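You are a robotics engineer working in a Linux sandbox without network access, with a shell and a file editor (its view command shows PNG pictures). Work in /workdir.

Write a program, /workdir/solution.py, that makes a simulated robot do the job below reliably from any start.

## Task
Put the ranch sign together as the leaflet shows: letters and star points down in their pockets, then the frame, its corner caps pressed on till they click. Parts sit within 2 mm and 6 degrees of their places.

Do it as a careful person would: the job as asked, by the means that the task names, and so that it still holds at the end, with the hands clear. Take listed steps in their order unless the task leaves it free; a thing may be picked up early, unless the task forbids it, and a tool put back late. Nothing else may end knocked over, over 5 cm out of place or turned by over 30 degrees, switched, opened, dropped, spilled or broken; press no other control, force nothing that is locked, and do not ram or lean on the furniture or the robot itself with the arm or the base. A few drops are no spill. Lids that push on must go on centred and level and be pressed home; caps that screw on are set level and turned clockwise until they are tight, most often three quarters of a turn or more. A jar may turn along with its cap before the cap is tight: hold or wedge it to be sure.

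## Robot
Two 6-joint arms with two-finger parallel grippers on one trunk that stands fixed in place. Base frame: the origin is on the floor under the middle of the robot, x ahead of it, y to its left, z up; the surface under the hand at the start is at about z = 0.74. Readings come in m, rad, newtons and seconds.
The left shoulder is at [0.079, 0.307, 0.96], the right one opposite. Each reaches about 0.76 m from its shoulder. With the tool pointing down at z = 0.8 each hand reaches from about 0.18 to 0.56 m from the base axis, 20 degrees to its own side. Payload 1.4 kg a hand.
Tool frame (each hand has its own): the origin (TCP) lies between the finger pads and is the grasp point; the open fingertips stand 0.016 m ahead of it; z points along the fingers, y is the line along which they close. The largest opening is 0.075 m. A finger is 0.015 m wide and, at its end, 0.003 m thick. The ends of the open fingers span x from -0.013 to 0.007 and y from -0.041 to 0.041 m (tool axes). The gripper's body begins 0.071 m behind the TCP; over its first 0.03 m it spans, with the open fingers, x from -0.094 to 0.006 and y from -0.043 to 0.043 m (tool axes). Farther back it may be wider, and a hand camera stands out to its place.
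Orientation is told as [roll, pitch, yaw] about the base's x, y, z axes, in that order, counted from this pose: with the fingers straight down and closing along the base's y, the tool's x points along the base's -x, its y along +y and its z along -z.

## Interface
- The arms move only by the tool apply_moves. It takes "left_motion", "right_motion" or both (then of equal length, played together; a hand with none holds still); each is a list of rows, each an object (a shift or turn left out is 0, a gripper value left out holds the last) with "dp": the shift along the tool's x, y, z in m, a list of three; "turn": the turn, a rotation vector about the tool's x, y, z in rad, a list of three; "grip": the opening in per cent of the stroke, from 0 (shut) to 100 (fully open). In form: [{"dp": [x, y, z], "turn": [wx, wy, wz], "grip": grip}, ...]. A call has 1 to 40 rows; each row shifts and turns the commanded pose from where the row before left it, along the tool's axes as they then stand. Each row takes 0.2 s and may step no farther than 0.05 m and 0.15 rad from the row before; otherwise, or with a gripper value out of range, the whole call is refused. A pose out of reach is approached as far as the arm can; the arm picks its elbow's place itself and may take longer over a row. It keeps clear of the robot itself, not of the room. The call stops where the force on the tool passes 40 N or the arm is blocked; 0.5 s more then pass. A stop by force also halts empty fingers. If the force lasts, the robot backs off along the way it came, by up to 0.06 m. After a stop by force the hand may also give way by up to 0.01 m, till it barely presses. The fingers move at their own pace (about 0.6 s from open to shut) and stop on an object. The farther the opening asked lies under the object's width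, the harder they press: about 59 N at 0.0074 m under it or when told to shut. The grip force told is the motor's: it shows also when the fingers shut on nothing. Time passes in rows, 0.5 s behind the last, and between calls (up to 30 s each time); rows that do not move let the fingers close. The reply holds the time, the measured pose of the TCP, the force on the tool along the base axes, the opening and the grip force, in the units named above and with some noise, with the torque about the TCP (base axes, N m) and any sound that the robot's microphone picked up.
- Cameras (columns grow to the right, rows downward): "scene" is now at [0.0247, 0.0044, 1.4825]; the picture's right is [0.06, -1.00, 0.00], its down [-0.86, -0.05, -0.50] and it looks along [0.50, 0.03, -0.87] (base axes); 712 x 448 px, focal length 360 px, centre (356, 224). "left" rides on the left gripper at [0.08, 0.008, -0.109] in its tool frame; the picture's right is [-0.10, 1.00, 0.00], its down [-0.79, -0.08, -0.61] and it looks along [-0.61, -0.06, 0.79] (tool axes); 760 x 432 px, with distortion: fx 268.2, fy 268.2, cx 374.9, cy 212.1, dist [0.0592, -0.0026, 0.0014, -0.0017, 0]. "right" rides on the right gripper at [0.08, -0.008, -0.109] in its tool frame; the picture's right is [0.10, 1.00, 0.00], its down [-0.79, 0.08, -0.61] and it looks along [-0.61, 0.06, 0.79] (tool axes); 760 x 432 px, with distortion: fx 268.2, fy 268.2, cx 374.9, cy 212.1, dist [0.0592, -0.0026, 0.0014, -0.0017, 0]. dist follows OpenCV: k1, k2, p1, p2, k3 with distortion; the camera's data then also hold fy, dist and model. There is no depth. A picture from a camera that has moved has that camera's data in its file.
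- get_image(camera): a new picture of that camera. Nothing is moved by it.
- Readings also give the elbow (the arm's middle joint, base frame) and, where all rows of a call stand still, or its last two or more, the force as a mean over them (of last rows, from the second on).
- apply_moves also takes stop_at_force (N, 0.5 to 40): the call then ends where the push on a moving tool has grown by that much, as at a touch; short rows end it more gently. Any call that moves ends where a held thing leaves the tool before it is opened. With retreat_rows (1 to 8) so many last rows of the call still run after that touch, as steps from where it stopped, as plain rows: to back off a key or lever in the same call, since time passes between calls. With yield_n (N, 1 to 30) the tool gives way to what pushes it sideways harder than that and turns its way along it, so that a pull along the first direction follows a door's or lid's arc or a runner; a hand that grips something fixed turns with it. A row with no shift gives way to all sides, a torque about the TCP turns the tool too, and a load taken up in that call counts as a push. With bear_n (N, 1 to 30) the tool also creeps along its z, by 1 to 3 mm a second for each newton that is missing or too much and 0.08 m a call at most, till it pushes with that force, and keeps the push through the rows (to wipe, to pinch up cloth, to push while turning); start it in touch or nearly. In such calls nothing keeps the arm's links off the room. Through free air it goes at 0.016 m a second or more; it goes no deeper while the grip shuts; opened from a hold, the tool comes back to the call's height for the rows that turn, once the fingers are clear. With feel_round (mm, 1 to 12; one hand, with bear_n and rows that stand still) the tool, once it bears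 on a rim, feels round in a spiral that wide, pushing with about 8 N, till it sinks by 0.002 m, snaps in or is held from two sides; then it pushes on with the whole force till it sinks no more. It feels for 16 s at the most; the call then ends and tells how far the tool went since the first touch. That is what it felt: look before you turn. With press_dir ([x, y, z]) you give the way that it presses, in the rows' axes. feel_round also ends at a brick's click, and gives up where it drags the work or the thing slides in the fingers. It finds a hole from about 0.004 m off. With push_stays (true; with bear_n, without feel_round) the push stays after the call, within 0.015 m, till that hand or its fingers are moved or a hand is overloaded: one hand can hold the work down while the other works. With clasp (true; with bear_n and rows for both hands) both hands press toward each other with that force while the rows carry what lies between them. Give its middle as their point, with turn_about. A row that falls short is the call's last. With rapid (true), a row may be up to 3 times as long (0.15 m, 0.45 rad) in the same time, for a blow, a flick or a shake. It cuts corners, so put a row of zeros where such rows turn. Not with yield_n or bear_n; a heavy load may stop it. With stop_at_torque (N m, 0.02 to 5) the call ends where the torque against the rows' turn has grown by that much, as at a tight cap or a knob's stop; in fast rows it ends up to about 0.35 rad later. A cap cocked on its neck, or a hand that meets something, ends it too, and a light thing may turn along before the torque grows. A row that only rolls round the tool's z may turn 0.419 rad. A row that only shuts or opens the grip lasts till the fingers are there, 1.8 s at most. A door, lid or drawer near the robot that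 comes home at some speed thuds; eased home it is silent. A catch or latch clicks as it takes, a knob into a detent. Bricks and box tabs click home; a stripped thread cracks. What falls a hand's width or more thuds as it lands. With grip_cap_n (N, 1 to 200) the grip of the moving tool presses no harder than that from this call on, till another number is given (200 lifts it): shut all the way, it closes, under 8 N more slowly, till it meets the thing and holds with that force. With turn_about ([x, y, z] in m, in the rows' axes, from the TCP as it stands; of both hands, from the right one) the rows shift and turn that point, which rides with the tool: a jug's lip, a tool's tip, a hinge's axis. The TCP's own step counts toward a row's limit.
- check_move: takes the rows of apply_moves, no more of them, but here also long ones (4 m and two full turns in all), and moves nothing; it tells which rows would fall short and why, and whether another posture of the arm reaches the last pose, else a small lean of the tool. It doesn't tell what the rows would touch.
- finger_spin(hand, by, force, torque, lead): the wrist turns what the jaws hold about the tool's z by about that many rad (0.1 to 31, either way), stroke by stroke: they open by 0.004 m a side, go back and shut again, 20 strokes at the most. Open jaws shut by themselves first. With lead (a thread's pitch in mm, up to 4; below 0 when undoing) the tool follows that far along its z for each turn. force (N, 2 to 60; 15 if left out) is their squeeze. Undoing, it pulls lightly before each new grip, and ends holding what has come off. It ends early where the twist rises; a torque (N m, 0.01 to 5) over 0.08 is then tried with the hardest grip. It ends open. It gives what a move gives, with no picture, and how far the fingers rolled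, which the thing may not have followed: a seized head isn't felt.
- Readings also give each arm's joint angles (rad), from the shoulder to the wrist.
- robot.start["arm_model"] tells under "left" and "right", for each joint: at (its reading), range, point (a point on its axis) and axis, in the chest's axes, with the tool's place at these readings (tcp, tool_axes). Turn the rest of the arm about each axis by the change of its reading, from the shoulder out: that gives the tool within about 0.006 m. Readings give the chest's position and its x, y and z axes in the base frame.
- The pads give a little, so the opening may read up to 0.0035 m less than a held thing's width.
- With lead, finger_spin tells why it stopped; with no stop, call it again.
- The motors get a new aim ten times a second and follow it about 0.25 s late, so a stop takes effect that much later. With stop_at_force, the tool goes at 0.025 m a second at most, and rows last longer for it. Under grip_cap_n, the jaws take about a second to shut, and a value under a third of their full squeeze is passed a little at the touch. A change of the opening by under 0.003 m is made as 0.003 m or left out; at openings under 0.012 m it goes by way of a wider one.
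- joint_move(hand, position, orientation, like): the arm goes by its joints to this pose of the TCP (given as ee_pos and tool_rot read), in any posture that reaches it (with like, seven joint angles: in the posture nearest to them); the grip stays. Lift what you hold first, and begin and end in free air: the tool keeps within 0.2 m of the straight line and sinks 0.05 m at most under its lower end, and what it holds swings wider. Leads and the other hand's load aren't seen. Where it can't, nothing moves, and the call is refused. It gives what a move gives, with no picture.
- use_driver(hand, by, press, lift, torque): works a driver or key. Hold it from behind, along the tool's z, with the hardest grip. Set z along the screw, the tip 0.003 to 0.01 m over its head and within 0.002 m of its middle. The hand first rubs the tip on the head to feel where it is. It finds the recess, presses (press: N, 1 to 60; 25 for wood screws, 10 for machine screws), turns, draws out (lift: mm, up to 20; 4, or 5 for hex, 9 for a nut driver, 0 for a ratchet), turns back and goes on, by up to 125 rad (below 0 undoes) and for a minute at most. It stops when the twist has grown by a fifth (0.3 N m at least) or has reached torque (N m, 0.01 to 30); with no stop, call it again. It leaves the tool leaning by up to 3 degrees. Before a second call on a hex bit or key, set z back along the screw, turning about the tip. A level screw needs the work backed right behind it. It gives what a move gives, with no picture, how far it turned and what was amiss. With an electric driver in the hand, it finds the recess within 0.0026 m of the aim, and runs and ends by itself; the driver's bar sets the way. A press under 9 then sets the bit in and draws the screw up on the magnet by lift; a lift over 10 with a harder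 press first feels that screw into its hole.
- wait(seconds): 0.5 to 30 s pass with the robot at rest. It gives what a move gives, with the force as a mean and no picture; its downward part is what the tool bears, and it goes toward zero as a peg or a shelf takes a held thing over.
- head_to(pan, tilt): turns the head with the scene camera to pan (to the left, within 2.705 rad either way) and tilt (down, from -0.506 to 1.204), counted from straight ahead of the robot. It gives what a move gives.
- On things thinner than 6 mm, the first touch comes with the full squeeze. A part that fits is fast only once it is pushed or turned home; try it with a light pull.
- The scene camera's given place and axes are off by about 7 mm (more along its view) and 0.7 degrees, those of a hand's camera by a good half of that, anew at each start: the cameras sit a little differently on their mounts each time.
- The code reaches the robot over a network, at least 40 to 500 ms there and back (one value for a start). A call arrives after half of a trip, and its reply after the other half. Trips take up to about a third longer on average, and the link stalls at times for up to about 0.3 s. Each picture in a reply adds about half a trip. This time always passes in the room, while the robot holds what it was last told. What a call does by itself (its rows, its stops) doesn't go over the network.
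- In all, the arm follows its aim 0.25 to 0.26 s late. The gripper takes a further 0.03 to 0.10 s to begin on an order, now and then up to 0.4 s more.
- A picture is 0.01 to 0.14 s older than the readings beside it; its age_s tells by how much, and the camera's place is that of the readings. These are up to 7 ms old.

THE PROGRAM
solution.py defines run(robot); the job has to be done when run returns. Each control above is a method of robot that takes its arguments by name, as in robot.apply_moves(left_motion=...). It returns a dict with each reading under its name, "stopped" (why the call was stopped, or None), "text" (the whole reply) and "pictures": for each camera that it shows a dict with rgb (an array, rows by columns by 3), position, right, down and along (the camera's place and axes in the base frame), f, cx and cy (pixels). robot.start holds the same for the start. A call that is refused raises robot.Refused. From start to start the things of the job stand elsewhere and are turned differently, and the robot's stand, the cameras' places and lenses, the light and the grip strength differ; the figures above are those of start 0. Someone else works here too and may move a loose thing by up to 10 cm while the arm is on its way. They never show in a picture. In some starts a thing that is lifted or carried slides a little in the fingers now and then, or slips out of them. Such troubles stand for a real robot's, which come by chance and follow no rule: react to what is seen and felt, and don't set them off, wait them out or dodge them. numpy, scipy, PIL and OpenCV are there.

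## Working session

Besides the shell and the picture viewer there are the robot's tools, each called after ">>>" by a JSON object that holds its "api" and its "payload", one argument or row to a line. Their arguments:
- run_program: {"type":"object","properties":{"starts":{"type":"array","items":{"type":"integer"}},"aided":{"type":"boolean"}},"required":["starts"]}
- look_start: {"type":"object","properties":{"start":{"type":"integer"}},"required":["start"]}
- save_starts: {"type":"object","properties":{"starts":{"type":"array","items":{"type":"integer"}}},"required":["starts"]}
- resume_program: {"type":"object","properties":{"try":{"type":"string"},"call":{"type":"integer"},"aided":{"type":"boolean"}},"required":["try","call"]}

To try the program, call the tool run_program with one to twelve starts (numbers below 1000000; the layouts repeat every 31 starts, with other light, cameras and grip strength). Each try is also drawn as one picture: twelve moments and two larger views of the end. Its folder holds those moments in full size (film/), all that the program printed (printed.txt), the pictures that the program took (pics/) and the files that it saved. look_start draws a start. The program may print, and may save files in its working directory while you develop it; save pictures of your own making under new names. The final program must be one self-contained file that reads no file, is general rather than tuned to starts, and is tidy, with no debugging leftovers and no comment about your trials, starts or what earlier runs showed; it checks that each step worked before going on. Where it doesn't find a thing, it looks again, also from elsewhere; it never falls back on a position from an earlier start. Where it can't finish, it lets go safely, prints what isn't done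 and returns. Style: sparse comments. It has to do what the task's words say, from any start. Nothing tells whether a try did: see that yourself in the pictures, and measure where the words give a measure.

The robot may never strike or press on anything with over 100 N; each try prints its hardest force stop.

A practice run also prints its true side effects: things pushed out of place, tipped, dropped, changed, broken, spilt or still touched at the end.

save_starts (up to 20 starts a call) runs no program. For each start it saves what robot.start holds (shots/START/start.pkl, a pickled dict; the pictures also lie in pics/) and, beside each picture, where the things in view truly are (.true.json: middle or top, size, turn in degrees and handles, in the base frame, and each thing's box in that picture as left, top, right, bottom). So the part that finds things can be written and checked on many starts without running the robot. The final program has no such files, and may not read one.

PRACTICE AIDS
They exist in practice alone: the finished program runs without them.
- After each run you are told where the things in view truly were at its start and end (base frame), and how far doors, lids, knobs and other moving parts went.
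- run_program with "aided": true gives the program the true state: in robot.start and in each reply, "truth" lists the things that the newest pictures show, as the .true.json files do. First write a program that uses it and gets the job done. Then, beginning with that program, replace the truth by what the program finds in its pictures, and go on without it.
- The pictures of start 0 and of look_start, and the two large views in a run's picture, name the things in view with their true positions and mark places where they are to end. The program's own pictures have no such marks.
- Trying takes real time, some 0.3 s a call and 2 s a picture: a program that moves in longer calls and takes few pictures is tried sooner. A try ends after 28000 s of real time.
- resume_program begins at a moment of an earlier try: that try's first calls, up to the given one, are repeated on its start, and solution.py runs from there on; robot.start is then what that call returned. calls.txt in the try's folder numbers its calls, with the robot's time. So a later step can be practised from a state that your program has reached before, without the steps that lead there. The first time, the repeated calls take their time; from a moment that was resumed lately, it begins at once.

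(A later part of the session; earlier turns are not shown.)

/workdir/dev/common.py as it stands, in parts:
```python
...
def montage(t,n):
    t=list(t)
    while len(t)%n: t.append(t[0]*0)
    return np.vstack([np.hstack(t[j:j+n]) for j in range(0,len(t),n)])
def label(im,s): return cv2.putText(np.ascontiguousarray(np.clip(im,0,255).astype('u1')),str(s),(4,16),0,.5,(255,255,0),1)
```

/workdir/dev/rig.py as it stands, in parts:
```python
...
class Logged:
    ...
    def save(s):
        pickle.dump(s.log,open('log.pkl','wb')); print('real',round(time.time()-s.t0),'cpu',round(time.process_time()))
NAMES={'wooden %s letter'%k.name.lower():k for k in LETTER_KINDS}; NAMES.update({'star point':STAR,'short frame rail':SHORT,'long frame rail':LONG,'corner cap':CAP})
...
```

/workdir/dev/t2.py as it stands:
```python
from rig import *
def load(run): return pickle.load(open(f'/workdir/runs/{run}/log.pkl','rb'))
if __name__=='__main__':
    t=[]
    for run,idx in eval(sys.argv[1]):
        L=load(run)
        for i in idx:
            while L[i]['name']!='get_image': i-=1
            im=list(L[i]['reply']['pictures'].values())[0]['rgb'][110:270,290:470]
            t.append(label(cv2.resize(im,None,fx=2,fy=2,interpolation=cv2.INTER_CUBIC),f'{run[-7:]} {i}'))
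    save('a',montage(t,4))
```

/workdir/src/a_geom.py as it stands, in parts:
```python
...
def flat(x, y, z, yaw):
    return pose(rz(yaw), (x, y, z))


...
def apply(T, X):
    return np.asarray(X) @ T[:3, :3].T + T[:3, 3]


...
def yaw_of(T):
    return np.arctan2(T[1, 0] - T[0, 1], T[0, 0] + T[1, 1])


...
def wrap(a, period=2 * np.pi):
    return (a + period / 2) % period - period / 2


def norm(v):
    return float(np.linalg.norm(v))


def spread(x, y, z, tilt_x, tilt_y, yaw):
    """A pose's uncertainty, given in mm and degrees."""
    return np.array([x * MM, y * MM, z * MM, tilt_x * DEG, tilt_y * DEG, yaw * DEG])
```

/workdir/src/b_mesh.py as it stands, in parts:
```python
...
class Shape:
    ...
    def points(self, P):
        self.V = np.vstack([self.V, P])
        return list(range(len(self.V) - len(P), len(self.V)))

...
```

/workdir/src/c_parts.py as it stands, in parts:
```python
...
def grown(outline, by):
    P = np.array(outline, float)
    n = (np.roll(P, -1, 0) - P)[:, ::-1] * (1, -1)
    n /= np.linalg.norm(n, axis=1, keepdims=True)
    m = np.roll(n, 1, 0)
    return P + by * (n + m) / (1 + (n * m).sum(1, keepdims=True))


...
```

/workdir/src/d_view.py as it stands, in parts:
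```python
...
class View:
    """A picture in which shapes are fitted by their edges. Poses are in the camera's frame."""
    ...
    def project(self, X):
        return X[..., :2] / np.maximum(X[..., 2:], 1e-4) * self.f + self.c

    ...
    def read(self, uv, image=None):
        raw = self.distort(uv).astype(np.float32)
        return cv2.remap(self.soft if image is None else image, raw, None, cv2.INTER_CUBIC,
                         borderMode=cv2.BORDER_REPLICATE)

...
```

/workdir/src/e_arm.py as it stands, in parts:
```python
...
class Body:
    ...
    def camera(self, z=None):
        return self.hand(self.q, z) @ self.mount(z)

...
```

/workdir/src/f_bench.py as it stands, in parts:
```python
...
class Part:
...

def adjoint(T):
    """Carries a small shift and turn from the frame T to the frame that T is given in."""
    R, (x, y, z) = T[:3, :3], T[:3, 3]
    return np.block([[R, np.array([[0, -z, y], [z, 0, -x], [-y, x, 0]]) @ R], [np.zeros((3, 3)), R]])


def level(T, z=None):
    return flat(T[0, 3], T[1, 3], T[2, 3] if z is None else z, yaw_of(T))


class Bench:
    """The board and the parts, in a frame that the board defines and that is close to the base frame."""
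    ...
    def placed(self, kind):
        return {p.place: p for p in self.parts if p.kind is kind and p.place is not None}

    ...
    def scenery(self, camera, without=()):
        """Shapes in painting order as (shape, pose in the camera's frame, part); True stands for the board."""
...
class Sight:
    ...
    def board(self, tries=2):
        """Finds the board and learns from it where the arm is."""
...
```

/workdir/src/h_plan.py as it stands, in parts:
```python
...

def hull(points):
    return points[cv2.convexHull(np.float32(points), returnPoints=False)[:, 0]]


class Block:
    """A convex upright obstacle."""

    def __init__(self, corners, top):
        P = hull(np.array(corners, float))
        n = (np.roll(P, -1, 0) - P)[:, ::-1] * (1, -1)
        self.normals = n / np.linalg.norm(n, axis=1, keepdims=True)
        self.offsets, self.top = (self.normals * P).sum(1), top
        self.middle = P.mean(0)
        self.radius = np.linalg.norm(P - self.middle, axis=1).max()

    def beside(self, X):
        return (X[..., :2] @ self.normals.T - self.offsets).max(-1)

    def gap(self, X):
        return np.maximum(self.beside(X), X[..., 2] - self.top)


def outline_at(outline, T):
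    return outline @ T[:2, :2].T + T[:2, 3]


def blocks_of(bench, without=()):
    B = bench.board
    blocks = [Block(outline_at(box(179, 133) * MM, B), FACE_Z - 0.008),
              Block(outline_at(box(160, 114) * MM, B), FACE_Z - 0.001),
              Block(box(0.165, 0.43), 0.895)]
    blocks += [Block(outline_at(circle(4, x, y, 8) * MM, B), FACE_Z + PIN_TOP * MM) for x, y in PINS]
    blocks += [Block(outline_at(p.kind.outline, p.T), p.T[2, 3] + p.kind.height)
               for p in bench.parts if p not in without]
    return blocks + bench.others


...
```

View /workdir/view/a.png

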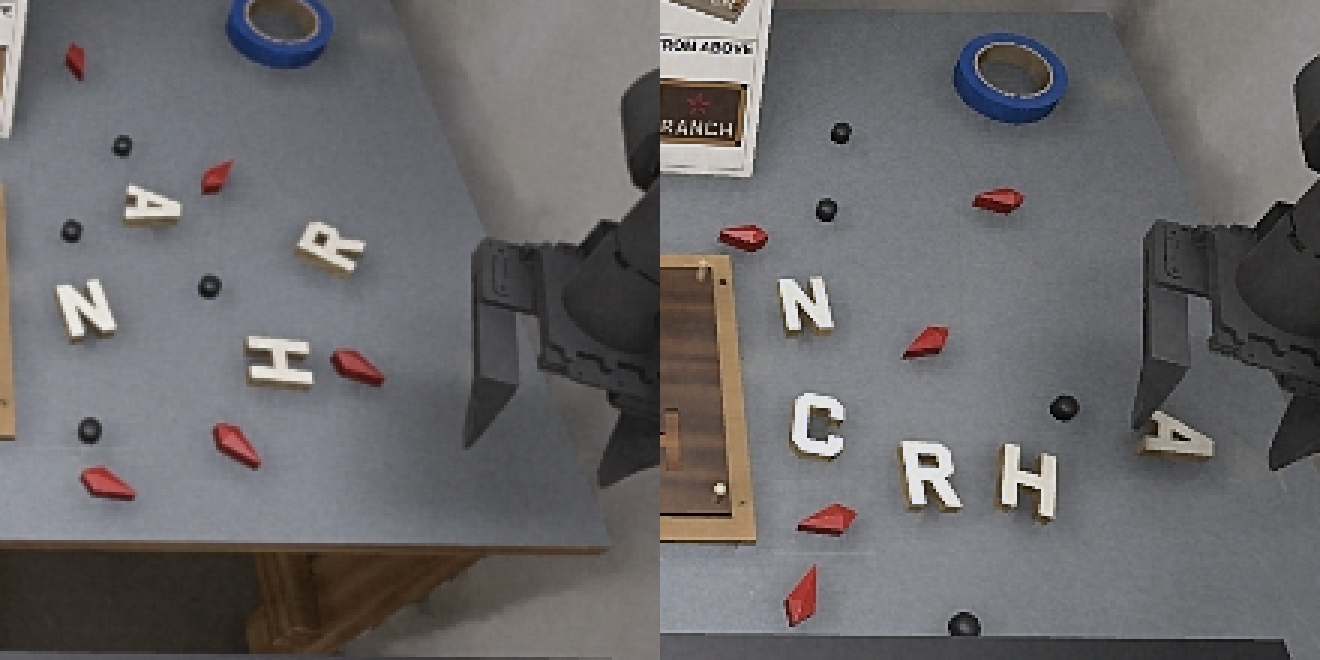

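```bash
cd /workdir; python - <<'E'
s=open('src/h_plan.py').read()
i=s.index('def hull(points):'); j=s.index('def blocks_of(')
s=s[:i]+s[j:]
open('src/h_plan.py','w').write(s)
s=open('src/f_bench.py').read()
s=s.replace('''def adjoint(T):
    """Carries a small shift and turn from the frame T to the frame that T is given in."""
    R, (x, y, z) = T[:3, :3], T[:3, 3]
    return np.block([[R, np.array([[0, -z, y], [z, 0, -x], [-y, x, 0]]) @ R], [np.zeros((3, 3)), R]])


''','''def hull(points):
    return points[cv2.convexHull(np.float32(points), returnPoints=False)[:, 0]]


def outline_at(outline, T):
    return outline @ T[:2, :2].T + T[:2, 3]


class Block:
    """A convex obstacle with upright sides, under a level top and perhaps a slope (normal, offset)."""

    def __init__(self, corners, top, slope=None):
        P = hull(np.array(corners, float))
        n = (np.roll(P, -1, 0) - P)[:, ::-1] * (1, -1)
        self.normals = n / np.linalg.norm(n, axis=1, keepdims=True)
        self.offsets, self.top, self.slope = (self.normals * P).sum(1), top, slope
        self.middle = P.mean(0)
        self.radius = np.linalg.norm(P - self.middle, axis=1).max()

    def beside(self, X):
        return (X[..., :2] @ self.normals.T - self.offsets).max(-1)

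    def gap(self, X):
        gap = np.maximum(self.beside(X), X[..., 2] - self.top)
        return gap if self.slope is None else np.maximum(gap, X @ self.slope[0] - self.slope[1])


''')
open('src/f_bench.py','w').write(s)
E
cat > src/g_survey.py <<'E'


# ---------------------------------------------------------------- the table from the head's camera

CELL = 0.002
TABLE = np.array([(-0.64, -0.218), (0.64, -0.218), (0.64, 0.46), (-0.64, 0.46)])


def ramp(x, zero, one):
    return np.clip((x - zero) / (one - zero), 0, 1).astype(np.float32)


def disc(size):
    return cv2.getStructuringElement(cv2.MORPH_ELLIPSE, (size, size))


def blobs(mask, least):
    _, labels, stats, _ = cv2.connectedComponentsWithStats(mask.astype(np.uint8))
    return [np.argwhere(labels == k)[:, ::-1] for k in np.argsort(-stats[:, 4]) if k and stats[k, 4] >= least]


class Chart:
    """A picture laid flat on a level plane; columns run along x and rows along y."""

    def __init__(self, view, camera, low, high, z, cell=CELL):
        self.eye, self.low, self.z, self.cell = camera[:3, 3], np.array(low), z, cell
        self.xy = np.stack(np.meshgrid(*(np.arange(a, b, cell) for a, b in zip(low, high))), -1)
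        uv = view.project(apply(inv(camera), np.insert(self.xy, 2, z, -1)))
        self.rgb, self.seen = view.read(uv, view.rgb), view.inside(uv)

    def cast(self, X, z):
        """Where the rays through these points meet another height."""
        return self.eye + (X - self.eye) * (z - self.eye[2]) / (X[..., 2:] - self.eye[2])

    def cells(self, X):
        return (self.cast(X, self.z)[..., :2] - self.low) / self.cell

    def point(self, cell, z):
        return self.cast(np.insert(self.low + np.array(cell) * self.cell, 2, self.z, -1), z)

    def cover(self, X, grow=0):
        mask = np.zeros(self.seen.shape, np.uint8)
        cv2.fillConvexPoly(mask, np.round(hull(self.cells(X))).astype(np.int32), 1)
        return cv2.dilate(mask, disc(1 + 2 * grow)) > 0

    def turned(self, image, yaw):
        """The image turned so that the direction yaw runs along its rows, and the way back."""
        size = int(np.hypot(*image.shape))
        M = np.c_[rz(yaw)[:2, :2], np.array(image.shape[::-1]) / 2 - rz(yaw)[:2, :2] @ (size / 2, size / 2)]
        return cv2.warpAffine(image, M, (size, size), flags=cv2.INTER_LINEAR | cv2.WARP_INVERSE_MAP), M


def best_of(score):
    _, top, _, at = cv2.minMaxLoc(score)
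    return top, np.array(at, float)


def find_board(view):
    chart = Chart(view, view.told, (0.22, -0.4), (0.85, 0.5), FACE_Z, 0.004)
    r, g, b = np.moveaxis(chart.rgb / np.median(chart.rgb[chart.seen], 0), -1, 0)
    brown, found = np.float32((r > 1.25 * b) & (r > 1.1 * g) & chart.seen), []
    for yaw in np.arange(-120, -59, 4) * DEG:
        image, back = chart.turned(brown, yaw)
        top, at = best_of(2 * cv2.blur(image, (89, 67)) - cv2.blur(image, (99, 77)))
        found.append((top, yaw, *chart.point(back @ (*at, 1), FACE_Z)))
    _, yaw, x, y, z = max(found)
    return flat(x, y, z, yaw)


class Survey:
    """Finds the loose parts, and whatever else stands on the table, by their colours and outlines."""

    def __init__(self, view, bench=None):
        self.view, self.bench = view, bench or Bench(find_board(view))
        self.camera = self.aim_camera(bench is None)
        if self.camera is None:
            return
        bench = self.bench
        table = apply(bench.board, np.insert(TABLE, 2, TABLE_Z - FACE_Z, 1))
        chart = self.chart = Chart(view, self.camera, table.min(0)[:2] - 0.05, table.max(0)[:2] + 0.03, FACE_Z)
        self.known = chart.cover(table) | chart.cover(table + (0, 0, 0.018)) & chart.seen
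        self.board = chart.cover(apply(bench.board, BOARD.V), 1)
        r, g, b = np.moveaxis(chart.rgb / self.table_grey(), -1, 0)
        brightest = np.maximum(r, np.maximum(g, b))
        self.cream, self.red = ramp(np.minimum(g, b), 1.12, 1.42), ramp(r - 1.9 * g + 0.5 * b, -0.1, 0.2)
        self.wood = ramp(r - b, 0.25, 0.5) * ramp(g, 0.7, 0.9) * ramp(g / (r + 0.01), 0.92, 0.86)
        self.dark = ramp(brightest, 0.72, 0.5) * ramp(r - b, 0.2, 0.08)
        self.vivid = brightest - np.minimum(r, np.minimum(g, b)) > 0.35
        self.known &= cv2.morphologyEx(np.uint8(brightest < 0.62) * ~self.board, cv2.MORPH_OPEN, disc(17)) == 0
        self.leaflet = self.find_leaflet()
        for part in bench.parts:
            if part.place is not None:
                self.known &= ~chart.cover(apply(part.T, part.kind.shape.V), 1)

    def aim_camera(self, first):
        """Where the camera is, by the board's outline. The first picture fixes the board's own place."""
        bench, told = self.bench, self.view.told
        rows = [row for row in bench.scenery(told) if row[2] is True or row[2].place is not None]
        fit = self.view.fit([row[:2] for row in rows], range(len(rows)), inv(told) @ bench.board,
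                            spread(15, 15, 8, 0.7, 0.7, 2), (16, 8, 3, 2), 3)
        if fit.share < 0.4:
            return None
        if first:
            bench.board = level(told @ fit.T, FACE_Z)
        return bench.board @ inv(fit.T)

    def table_grey(self):
        rgb, free = self.chart.rgb, self.known & ~self.board
        grey = np.median(rgb[free], 0)
        n = rgb / grey
        bare = np.float32(free & (np.ptp(n, axis=-1) < 0.15) & (n[..., 1] > 0.6) & (n[..., 1] < 1.25))
        return (cv2.blur(rgb * bare[..., None], (41, 41)) + 0.1 * grey) / (cv2.blur(bare, (41, 41)) + 0.1)[..., None]

    def find_leaflet(self):
        """The upright white sheet, as an obstacle that leans back from its foot."""
        view, chart = self.view, self.chart
        grey = np.median(chart.rgb[self.known & ~self.board], 0)
        white = np.uint8((view.even > np.minimum(1.35 * grey, 235)).all(-1))
        white[int(view.project(inv(self.camera) @ self.bench.board[:, 3])[1] if False else view.h * 0.62):] = 0
        for pixels in blobs(white, 1500)[:3]:
            outline = np.float32(hull(pixels))
            quad = cv2.approxPolyDP(outline, 0.03 * cv2.arcLength(outline, True), True)[:, 0]
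            if len(quad) != 4:
                continue
            quad = quad[np.argsort(-quad[:, 1])]
            rays = apply(self.camera, np.c_[(quad - view.c) / view.f, np.ones(4)])
            A, B, C, D = chart.cast(rays, TABLE_Z)
            if not 0.2 < norm(A - B) < 0.6 or norm(A + B - 2 * self.bench.board[:3, 3]) > 0.9:
                continue
            top = np.clip(chart.eye[2] - (chart.eye[2] - TABLE_Z) * norm(A - B) / norm(C - D), 0.9, 1.1)
            C, D = chart.cast(rays[2:], top)
            along = (B - A) / norm(B - A)
            normal = np.cross(along, (C + D - A - B) / 2)
            normal *= np.sign(normal @ (chart.eye - A)) / norm(normal)
            back = -0.25 * normal[:2] / norm(normal[:2])
            feet = [A[:2] - 0.005 * along[:2], B[:2] + 0.005 * along[:2]]
            self.known &= ~chart.cover(np.array([A, B, C, D]), 2)
            return Block(feet + [p + back for p in feet], top, (normal, normal @ A + 0.005))

    def stencil(self, kind, T, origin, size):
        """Weights for a part's look at T: for its top or whole outline, and against a rim round it."""
        X, fine = apply(T, kind.shape.V), np.zeros((4 * size, 4 * size), np.uint8)
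        cells = self.chart.cells(X) - origin
        loops = [cells[loop] for loop in kind.shape.faces[-1][0]] if kind in LETTER_KINDS else [hull(cells)]
        cv2.fillPoly(fine, [np.round(4 * loop + 1.5).astype(np.int32) for loop in loops], 255)
        inside = cv2.GaussianBlur(cv2.resize(fine, (size, size), interpolation=cv2.INTER_AREA) / np.float32(255),
                                  (0, 0), 0.6)
        weights = (2 * inside - 1) * cv2.dilate(np.uint8(inside > 0.5), disc(7))
        return np.float32(weights / np.abs(weights).sum())

    def small_parts(self, kinds, colour):
        """Candidates as (score, part) at each patch of this colour."""
        chart, found = self.chart, []
        size = 2 * int(kinds[0].radius / CELL + 9)
        field = np.pad((2 * colour - 1) * self.known, size)
        solid = cv2.morphologyEx(np.uint8(colour * self.known > 0.5), cv2.MORPH_OPEN, disc(3))
        for cells in blobs(cv2.morphologyEx(solid, cv2.MORPH_CLOSE, disc(5)), 25)[:14]:
            middle = cells.mean(0).round()
            low, high = np.minimum(cells.min(0) + 3, middle - 6), np.maximum(cells.max(0) - 3, middle + 6)
            (x0, y0), (x1, y1) = (low + size // 2).astype(int), (high + 3 * size // 2).astype(int)
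            floor = self.bench.floor(chart.point(middle, FACE_Z + 0.01))
            spot = chart.point(middle, floor + 0.012)
            for kind in kinds:
                yaws = np.arange(0, kind.period or 1e-6, 7.5 * DEG)
                scores = np.array([cv2.matchTemplate(field[y0:y1, x0:x1], self.stencil(
                    kind, flat(*spot[:2], floor, yaw), middle - size // 2, size), cv2.TM_CCORR) for yaw in yaws])
                for _ in range(1 + int(len(cells) * CELL ** 2 > 2.2 * kind.radius ** 2) * 2):
                    k, j, i = np.unravel_index(scores.argmax(), scores.shape)
                    at = chart.point(low + (i, j), floor + 0.012)
                    found.append((scores[k, j, i], Part(kind, flat(*at[:2], floor, yaws[k]))))
                    scores[:, max(j - 6, 0):j + 7, max(i - 6, 0):i + 7] = -1
        return found

    def rails(self):
        chart, found = self.chart, []
        face = chart.cover(apply(self.bench.board, np.insert(box(0.16, 0.114), 2, 0, 1)), 0)
        field = np.float32((2 * self.wood - 1) * (self.known & (face | ~self.board)))
        field = cv2.resize(field, None, fx=0.5, fy=0.5, interpolation=cv2.INTER_AREA)
        for yaw in np.arange(0, 180, 1.5) * DEG:
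            image, back = chart.turned(field, yaw)
            for kind in (LONG, SHORT):
                n = 2 * int(kind.outline[:, 0].max() / CELL / 2) + 1
                inside, longer, wider = (cv2.boxFilter(image, -1, size, normalize=False)
                                         for size in ((n, 5), (n + 12, 5), (n, 9)))
                score = (0.5 * inside / (5 * n) - 0.3 * (longer - inside) / 60 - 0.2 * (wider - inside) / (4 * n))
                score[inside < 0.3 * 5 * n] = 0
                for _ in range(3):
                    top, at = best_of(score)
                    if top < 0.4:
                        break
                    cv2.rectangle(score, tuple((at - (n, 3)).astype(int)), tuple((at + (n, 3)).astype(int)), 0, -1)
                    cell = 2 * (back @ (*at, 1)) + 0.5
                    floor = self.bench.floor(chart.point(cell, FACE_Z + 0.016))
                    found.append((top, Part(kind, flat(*chart.point(cell, floor + 0.016)[:2], floor, yaw))))
        return found

    def loose_parts(self):
        """The best candidates that don't overlap, no more of a kind than are still to be placed."""
        found = (self.small_parts(LETTER_KINDS, self.cream) + self.small_parts([STAR], self.red)
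                 + self.small_parts([CAP], self.dark) + self.rails())
        parts, taken = [], np.zeros(self.known.shape, bool)
        for score, part in sorted(found, key=lambda row: -row[0]):
            kind = part.kind
            if score < 0.45 or sum(p.kind is kind for p in parts) + len(self.bench.placed(kind)) >= len(kind.places):
                continue
            cover = self.chart.cover(apply(part.T, np.insert(kind.outline, 2, kind.height, 1)))
            if (cover & taken).sum() < 0.25 * cover.sum():
                part.score = score
                parts.append(part)
                taken |= cover
        return parts

    def obstacles(self, parts):
        chart, rest = self.chart, (self.vivid | (self.cream > 0.5)) & self.known & ~self.board
        for part in parts:
            rest &= ~chart.cover(apply(part.T, part.kind.shape.V), 4)
        things = [chart.point(cells, TABLE_Z + 0.012)[:, :2] for cells in blobs(cv2.erode(np.uint8(rest), disc(3)), 60)]
        return [Block(grown(hull(P), 0.005), TABLE_Z + 0.03) for P in things] + [self.leaflet] * bool(self.leaflet)
E
sed -i 's/white\[int(view.project(inv(self.camera) @ self.bench.board\[:, 3\])\[1\] if False else view.h \* 0.62):\] = 0/white[int(0.62 * view.h):] = 0/' src/g_survey.py
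cat > dev/s5.py <<'E'
from t2 import *
S=pickle.load(open(sys.argv[1],'rb'))
def truth(n):
    out=[]
    for f in glob.glob(f'/workdir/shots/{n%31}/pics/*.true.json'):
        for t in json.load(open(f))['things']:
            if t['name'] in NAMES and not any(norm(np.array(t['centre'])-o['centre'])<.01 for o in out): out.append(t)
    return out
t=[]
for k,p in S.items():
    t0=time.time(); s=Survey(View(p))
    if s.camera is None: print(k,'no board'); continue
    P=s.loose_parts(); O=s.obstacles(P); dt=time.time()-t0; err=[]; bad=[]
    for tr in truth(int(k.split('start')[1])):
        kind=NAMES[tr['name']]; c=[q for q in P if q.kind is kind]
        q=min(c,key=lambda q:norm(q.T[:2,3]-tr['centre'][:2])) if c else None
        if q is None or norm(q.T[:2,3]-tr['centre'][:2])>.03: bad.append(('miss',kind.name,tr['centre'][:2])); continue
        a=wrap(yaw_of(q.T)-tr['yaw']*DEG,kind.period)/DEG if kind.period else 0; err.append([*(q.T[:2,3]-tr['centre'][:2])*1e3,a])
        if abs(a)>12: bad.append((kind.name,round(a),round(q.score,2)))
    err=np.array(err); L=s.leaflet
    print(k,len(P),len(O),'%.1fs'%dt,'err',err.mean(0)[:2].round(),abs(err-np.median(err,0))[:,:2].max(0).round(),'minscore',[round(min([q.score for q in P if q.kind in ks]or[0]),2).__float__().__round__(2) for ks in(LETTER_KINDS,[STAR],[CAP],[SHORT,LONG])],L and (round(L.top,2).item(),round(np.arcsin(L.slope[0][2])/DEG)),*bad)
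    im=np.clip(s.chart.rgb*(0.5+0.5*s.known[...,None]),0,255).astype('u1').copy()
    for q in P: cv2.polylines(im,[np.round(s.chart.cells(apply(q.T,np.insert(q.kind.outline,2,q.kind.height,1)))).astype('i4')],True,(0,255,0))
    for b in O: im[abs(b.beside(s.chart.xy))<.0015]=(255,0,255)
    t.append(label(np.ascontiguousarray(im.transpose(1,0,2)[::-1,::-1][:375,:675]),k))
n=int(sys.argv[2]) if len(sys.argv)>2 else 0
save('a',montage(t[n:n+6],2))
E
cd dev; python s5.py surveys.pkl 2
```

```text
006_start0 18 3 1.3s err [-4. 14.] [8. 2.] minscore [0.95, 0.93, 0.87, 0.78] (1.0, 29)
006_start4 18 4 1.5s err [0. 2.] [10.  3.] minscore [0.95, 0.94, 0.68, 0.77] (1.0, 30)
007_start11 18 3 1.2s err [-3.  5.] [7. 4.] minscore [0.92, 0.91, 0.84, 0.79] (1.0, 30)
007_start12 18 4 1.3s err [-3. -3.] [4. 4.] minscore [0.84, 0.94, 0.64, 0.8] (1.0, 30) ('miss', 'cap', [0.191, -0.278])
007_start17 18 4 1.2s err [ 5. -5.] [7. 3.] minscore [0.92, 0.88, 0.82, 0.8] (1.0, 30)
007_start19 17 3 1.2s err [7. 2.] [5. 2.] minscore [0.92, 0.93, 0.86, 0.8] (1.0, 30) ('miss', 'star point', [0.487, -0.526])
007_start2 18 3 1.2s err [ 4. -4.] [4. 2.] minscore [0.92, 0.9, 0.85, 0.79] (1.0, 29)
007_start26 18 4 1.2s err [-1.  1.] [5. 2.] minscore [0.95, 0.89, 0.83, 0.52] (1.0, 30) ('miss', 'short rail', [0.425, 0.403])
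007_start6 18 3 1.3s err [3. 1.] [10.  3.] minscore [0.93, 0.93, 0.84, 0.79] (1.0, 30)
007_start7 18 3 1.3s err [12.  7.] [4. 2.] minscore [0.94, 0.93, 0.87, 0.8] (1.0, 30)
008_start18 18 3 1.2s err [-6. 15.] [12.  3.] minscore [0.92, 0.95, 0.88, 0.76] (1.0, 29)
008_start29 17 7 1.4s err [7. 4.] [3. 3.] minscore [0.66, 0.91, 0.83, 0.53] (1.0, 29) ('miss', 'short rail', [0.453, 0.328]) ('miss', 'short rail', [0.47, 0.393]) ('miss', 'long rail', [0.49, 0.597])
009_start3 18 3 1.2s err [ 1. -8.] [13.  3.] minscore [0.92, 0.94, 0.87, 0.82] (1.0, 30)
010_start24 18 3 1.1s err [0. 5.] [13.  2.] minscore [0.93, 0.93, 0.83, 0.78] (1.0, 31)
010_start28 17 4 1.1s err [-5.  2.] [13.  3.] minscore [0.92, 0.87, 0.85, 0.74] (1.0, 29) ('miss', 'R', [0.409, -0.521])
010_start4 18 4 1.3s err [-0.  1.] [10.  3.] minscore [0.94, 0.92, 0.67, 0.77] (1.0, 30)
012_start13 18 3 1.2s err [ 8. -3.] [6. 2.] minscore [0.91, 0.93, 0.67, 0.81] (1.0, 29) ('miss', 'cap', [0.305, -0.343])
012_start24 18 3 1.2s err [0. 5.] [13.  2.] minscore [0.93, 0.93, 0.83, 0.78] (1.0, 31)
012_start3 18 3 1.1s err [ 1. -8.] [13.  3.] minscore [0.92, 0.94, 0.87, 0.82] (1.0, 30)
012_start4 18 4 1.3s err [-0.  1.] [10.  3.] minscore [0.94, 0.92, 0.67, 0.77] (1.0, 30)
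```

View /workdir/view/a.png

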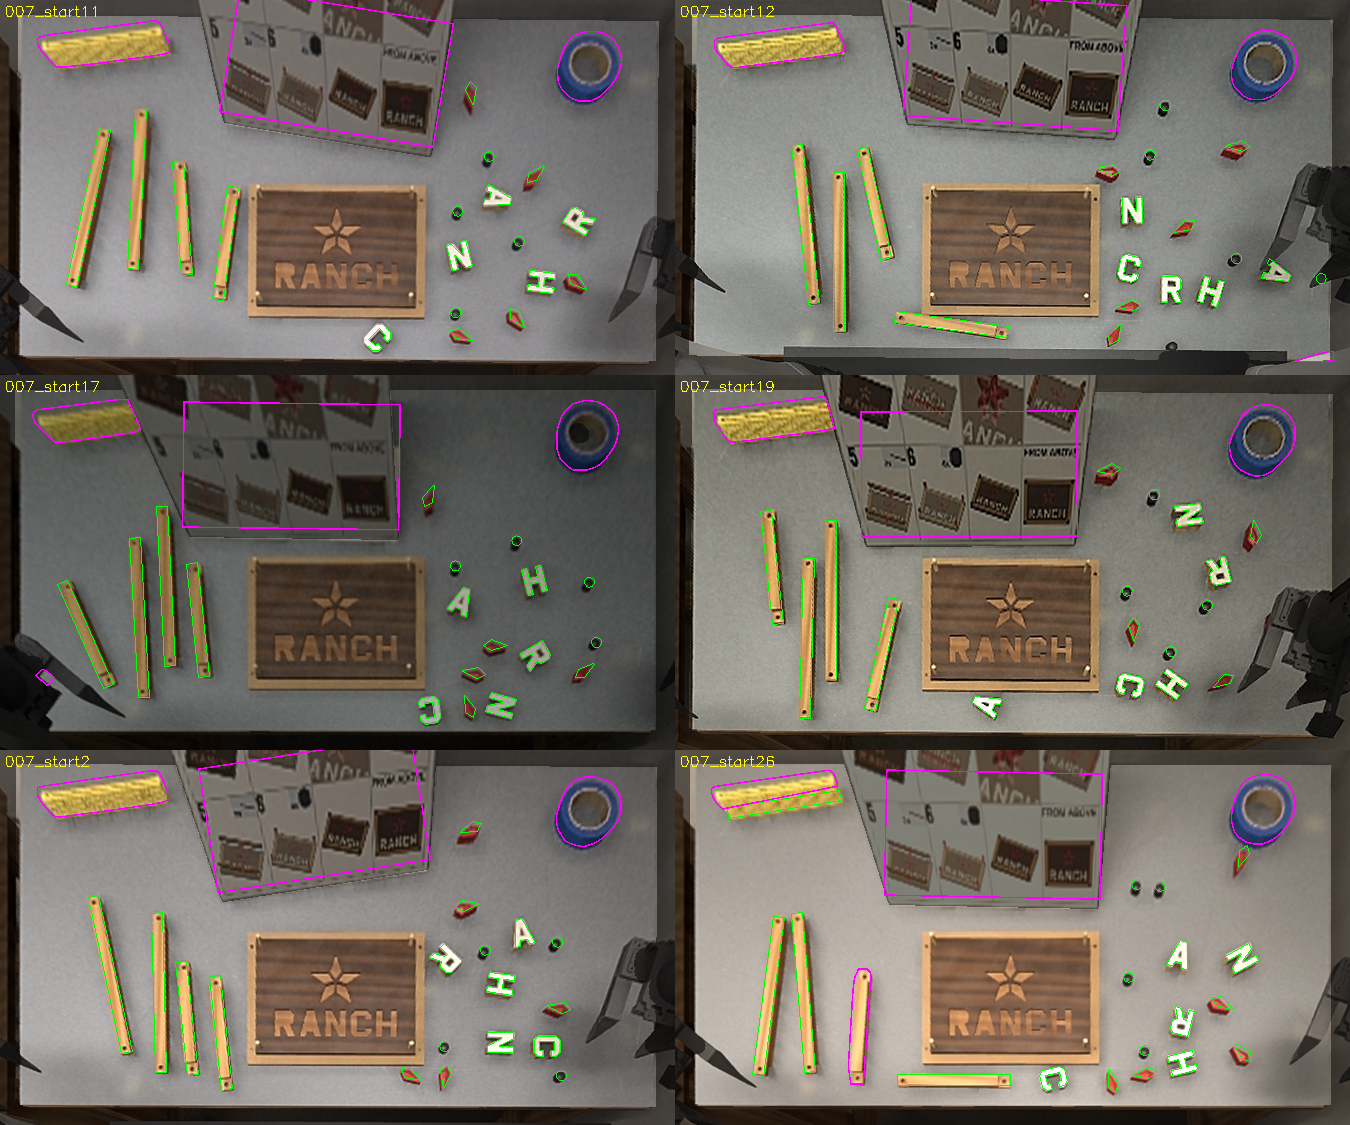

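```bash
cd /workdir; ls; ls src dev; wc -l src/*.py dev/*.py solution.py; cat src/a_geom.py src/b_mesh.py
```

```text
dev
pics
runs
shots
solution.py
src
start0
view
dev:
__pycache__
ba.py
base0.py
bfit.pkl
bposes.pkl
c1.py
common.py
exp010.py
f1.py
f2.py
f3.py
f4.py
f5.py
f6.py
g1.py
g2.py
geo0.py
gfit.pkl
j1.py
j2.py
j3.py
j4.py
j5.py
j6.py
k1.py
m1.py
m2.py
m3.py
m4.py
m5.py
rig.py
s1.py
s2.py
s3.py
s4.py
s5.py
surveys.pkl
t1.py
t2.py
t5.pkl
tab.py
tab2.py
v1.py
v2.py
vis0.py

src:
a_geom.py
b_mesh.py
c_parts.py
d_view.py
e_arm.py
f_bench.py
g_survey.py
h_plan.py
    88 src/a_geom.py
    72 src/b_mesh.py
   112 src/c_parts.py
   221 src/d_view.py
   250 src/e_arm.py
   144 src/f_bench.py
   218 src/g_survey.py
   118 src/h_plan.py
    33 dev/ba.py
    69 dev/base0.py
    19 dev/c1.py
    25 dev/common.py
    32 dev/exp010.py
    13 dev/f1.py
    12 dev/f2.py
     8 dev/f3.py
    24 dev/f4.py
     9 dev/f5.py
    18 dev/f6.py
    18 dev/g1.py
    57 dev/g2.py
    16 dev/geo0.py
    30 dev/j1.py
     6 dev/j2.py
     6 dev/j3.py
    28 dev/j4.py
    16 dev/j5.py
     9 dev/j6.py
    29 dev/k1.py
    15 dev/m1.py
    48 dev/m2.py
    12 dev/m3.py
    58 dev/m4.py
    29 dev/m5.py
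    68 dev/rig.py
     5 dev/s1.py
    20 dev/s2.py
     9 dev/s3.py
    12 dev/s4.py
    27 dev/s5.py
    13 dev/t1.py
    11 dev/t2.py
    14 dev/tab.py
    29 dev/tab2.py
    10 dev/v1.py
    12 dev/v2.py
    37 dev/vis0.py
    51 solution.py
  2180 total
import numpy as np
import cv2
from scipy.ndimage import gaussian_filter1d, maximum_filter1d
from scipy.optimize import least_squares
from scipy.spatial.transform import Rotation

cv2.setNumThreads(1)
MM = 0.001
DEG = np.pi / 180


# ---------------------------------------------------------------- poses

def rx(a):
    c, s = np.cos(a), np.sin(a)
    return np.array([[1, 0, 0], [0, c, -s], [0, s, c]])


def ry(a):
    c, s = np.cos(a), np.sin(a)
    return np.array([[c, 0, s], [0, 1, 0], [-s, 0, c]])


def rz(a):
    c, s = np.cos(a), np.sin(a)
    return np.array([[c, -s, 0], [s, c, 0], [0, 0, 1]])


def pose(R=None, p=(0, 0, 0)):
    T = np.eye(4)
    if R is not None:
        T[:3, :3] = R
    T[:3, 3] = p
    return T


def shift(x=0.0, y=0.0, z=0.0):
    return pose(None, (x, y, z))


def flat(x, y, z, yaw):
    return pose(rz(yaw), (x, y, z))


def inv(T):
    return pose(T[:3, :3].T, -T[:3, :3].T @ T[:3, 3])


def apply(T, X):
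    return np.asarray(X) @ T[:3, :3].T + T[:3, 3]


def to_pose(v):
    return pose(cv2.Rodrigues(np.array(v[3:], float))[0], v[:3])


def to_vec(T):
    return np.r_[T[:3, 3], Rotation.from_matrix(T[:3, :3]).as_rotvec()]


def tidy(T):
    u, _, v = np.linalg.svd(T[:3, :3])
    return pose(u @ v, T[:3, 3])


def between(A, B, part):
    return A @ to_pose(part * to_vec(inv(A) @ B))


def yaw_of(T):
    return np.arctan2(T[1, 0] - T[0, 1], T[0, 0] + T[1, 1])


def tilt_of(T):
    return np.arccos(np.clip(T[2, 2], -1, 1))


def wrap(a, period=2 * np.pi):
    return (a + period / 2) % period - period / 2


def norm(v):
    return float(np.linalg.norm(v))


def spread(x, y, z, tilt_x, tilt_y, yaw):
    """A pose's uncertainty, given in mm and degrees."""
    return np.array([x * MM, y * MM, z * MM, tilt_x * DEG, tilt_y * DEG, yaw * DEG])


# ---------------------------------------------------------------- shapes

class Shape:
    """Flat faces in painting order (by layer, then from far to near)."""

    def __init__(self):
        self.V, self.faces = np.zeros((0, 3)), []

    def points(self, P):
        self.V = np.vstack([self.V, P])
        return list(range(len(self.V) - len(P), len(self.V)))

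    def face(self, loops, colour, layer, smooth=False):
        self.faces.append((loops, colour, layer, smooth))

    def ring(self, outline, z):
        return self.points(np.c_[outline, np.full(len(outline), z)] * MM)

    def band(self, low, high, colour, layer, smooth=False):
        for k in range(len(low)):
            self.face([[low[k - 1], low[k], high[k], high[k - 1]]], colour, layer, smooth)

    def prism(self, outline, z0, z1, top, side, layer=0, holes=(), hole_z=None, hole_side=None):
        loops = []
        for k, line in enumerate([outline, *holes]):
            line = np.array(line, float)[::-1 if k else 1]
            loops.append(self.ring(line, z1))
            low = self.ring(line, hole_z if k and hole_z is not None else z0)
            self.band(low, loops[-1], hole_side if k and hole_side else side, layer, is_round(line))
        self.face(loops, top, layer + 1)
        return self

    def lathe(self, profile, colour, top, layer=0, at=(0, 0)):
        rings = [self.ring(circle(r, *at), z) for r, z in profile]
        for low, high in zip(rings, rings[1:]):
            self.band(low, high, colour, layer, True)
        self.face([rings[-1]], top, layer + 1, top == colour)
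        return self

    def done(self):
        normals, sides = [], {}
        for f, (loops, *_) in enumerate(self.faces):
            P = self.V[loops[0]]
            n = np.cross(P, np.roll(P, -1, 0)).sum(0)
            normals.append(n / norm(n))
            for loop in loops:
                for a, b in zip(loop, loop[1:] + loop[:1]):
                    sides.setdefault((min(a, b), max(a, b)), []).append(f)
        self.normals = np.array(normals)
        self.centres = np.array([self.V[f[0][0]].mean(0) for f in self.faces])
        self.colours = np.array([f[1] for f in self.faces], float)
        self.layers = np.array([f[2] for f in self.faces])
        self.edges = np.array([(a, b, f[0], f[-1]) for (a, b), f in sides.items()])
        smooth = np.array([f[3] for f in self.faces])
        f, g = self.edges[:, 2:].T
        self.soft = smooth[f] & smooth[g] & (f != g)
        return self


def circle(r, x=0.0, y=0.0, n=20):
    a = np.arange(n) * 2 * np.pi / n
    return np.c_[x + r * np.cos(a), y + r * np.sin(a)]


def is_round(line):
    return len(line) == 20


def box(x, y):
    return np.array([(-x, -y), (x, -y), (x, y), (-x, y)], float)
```

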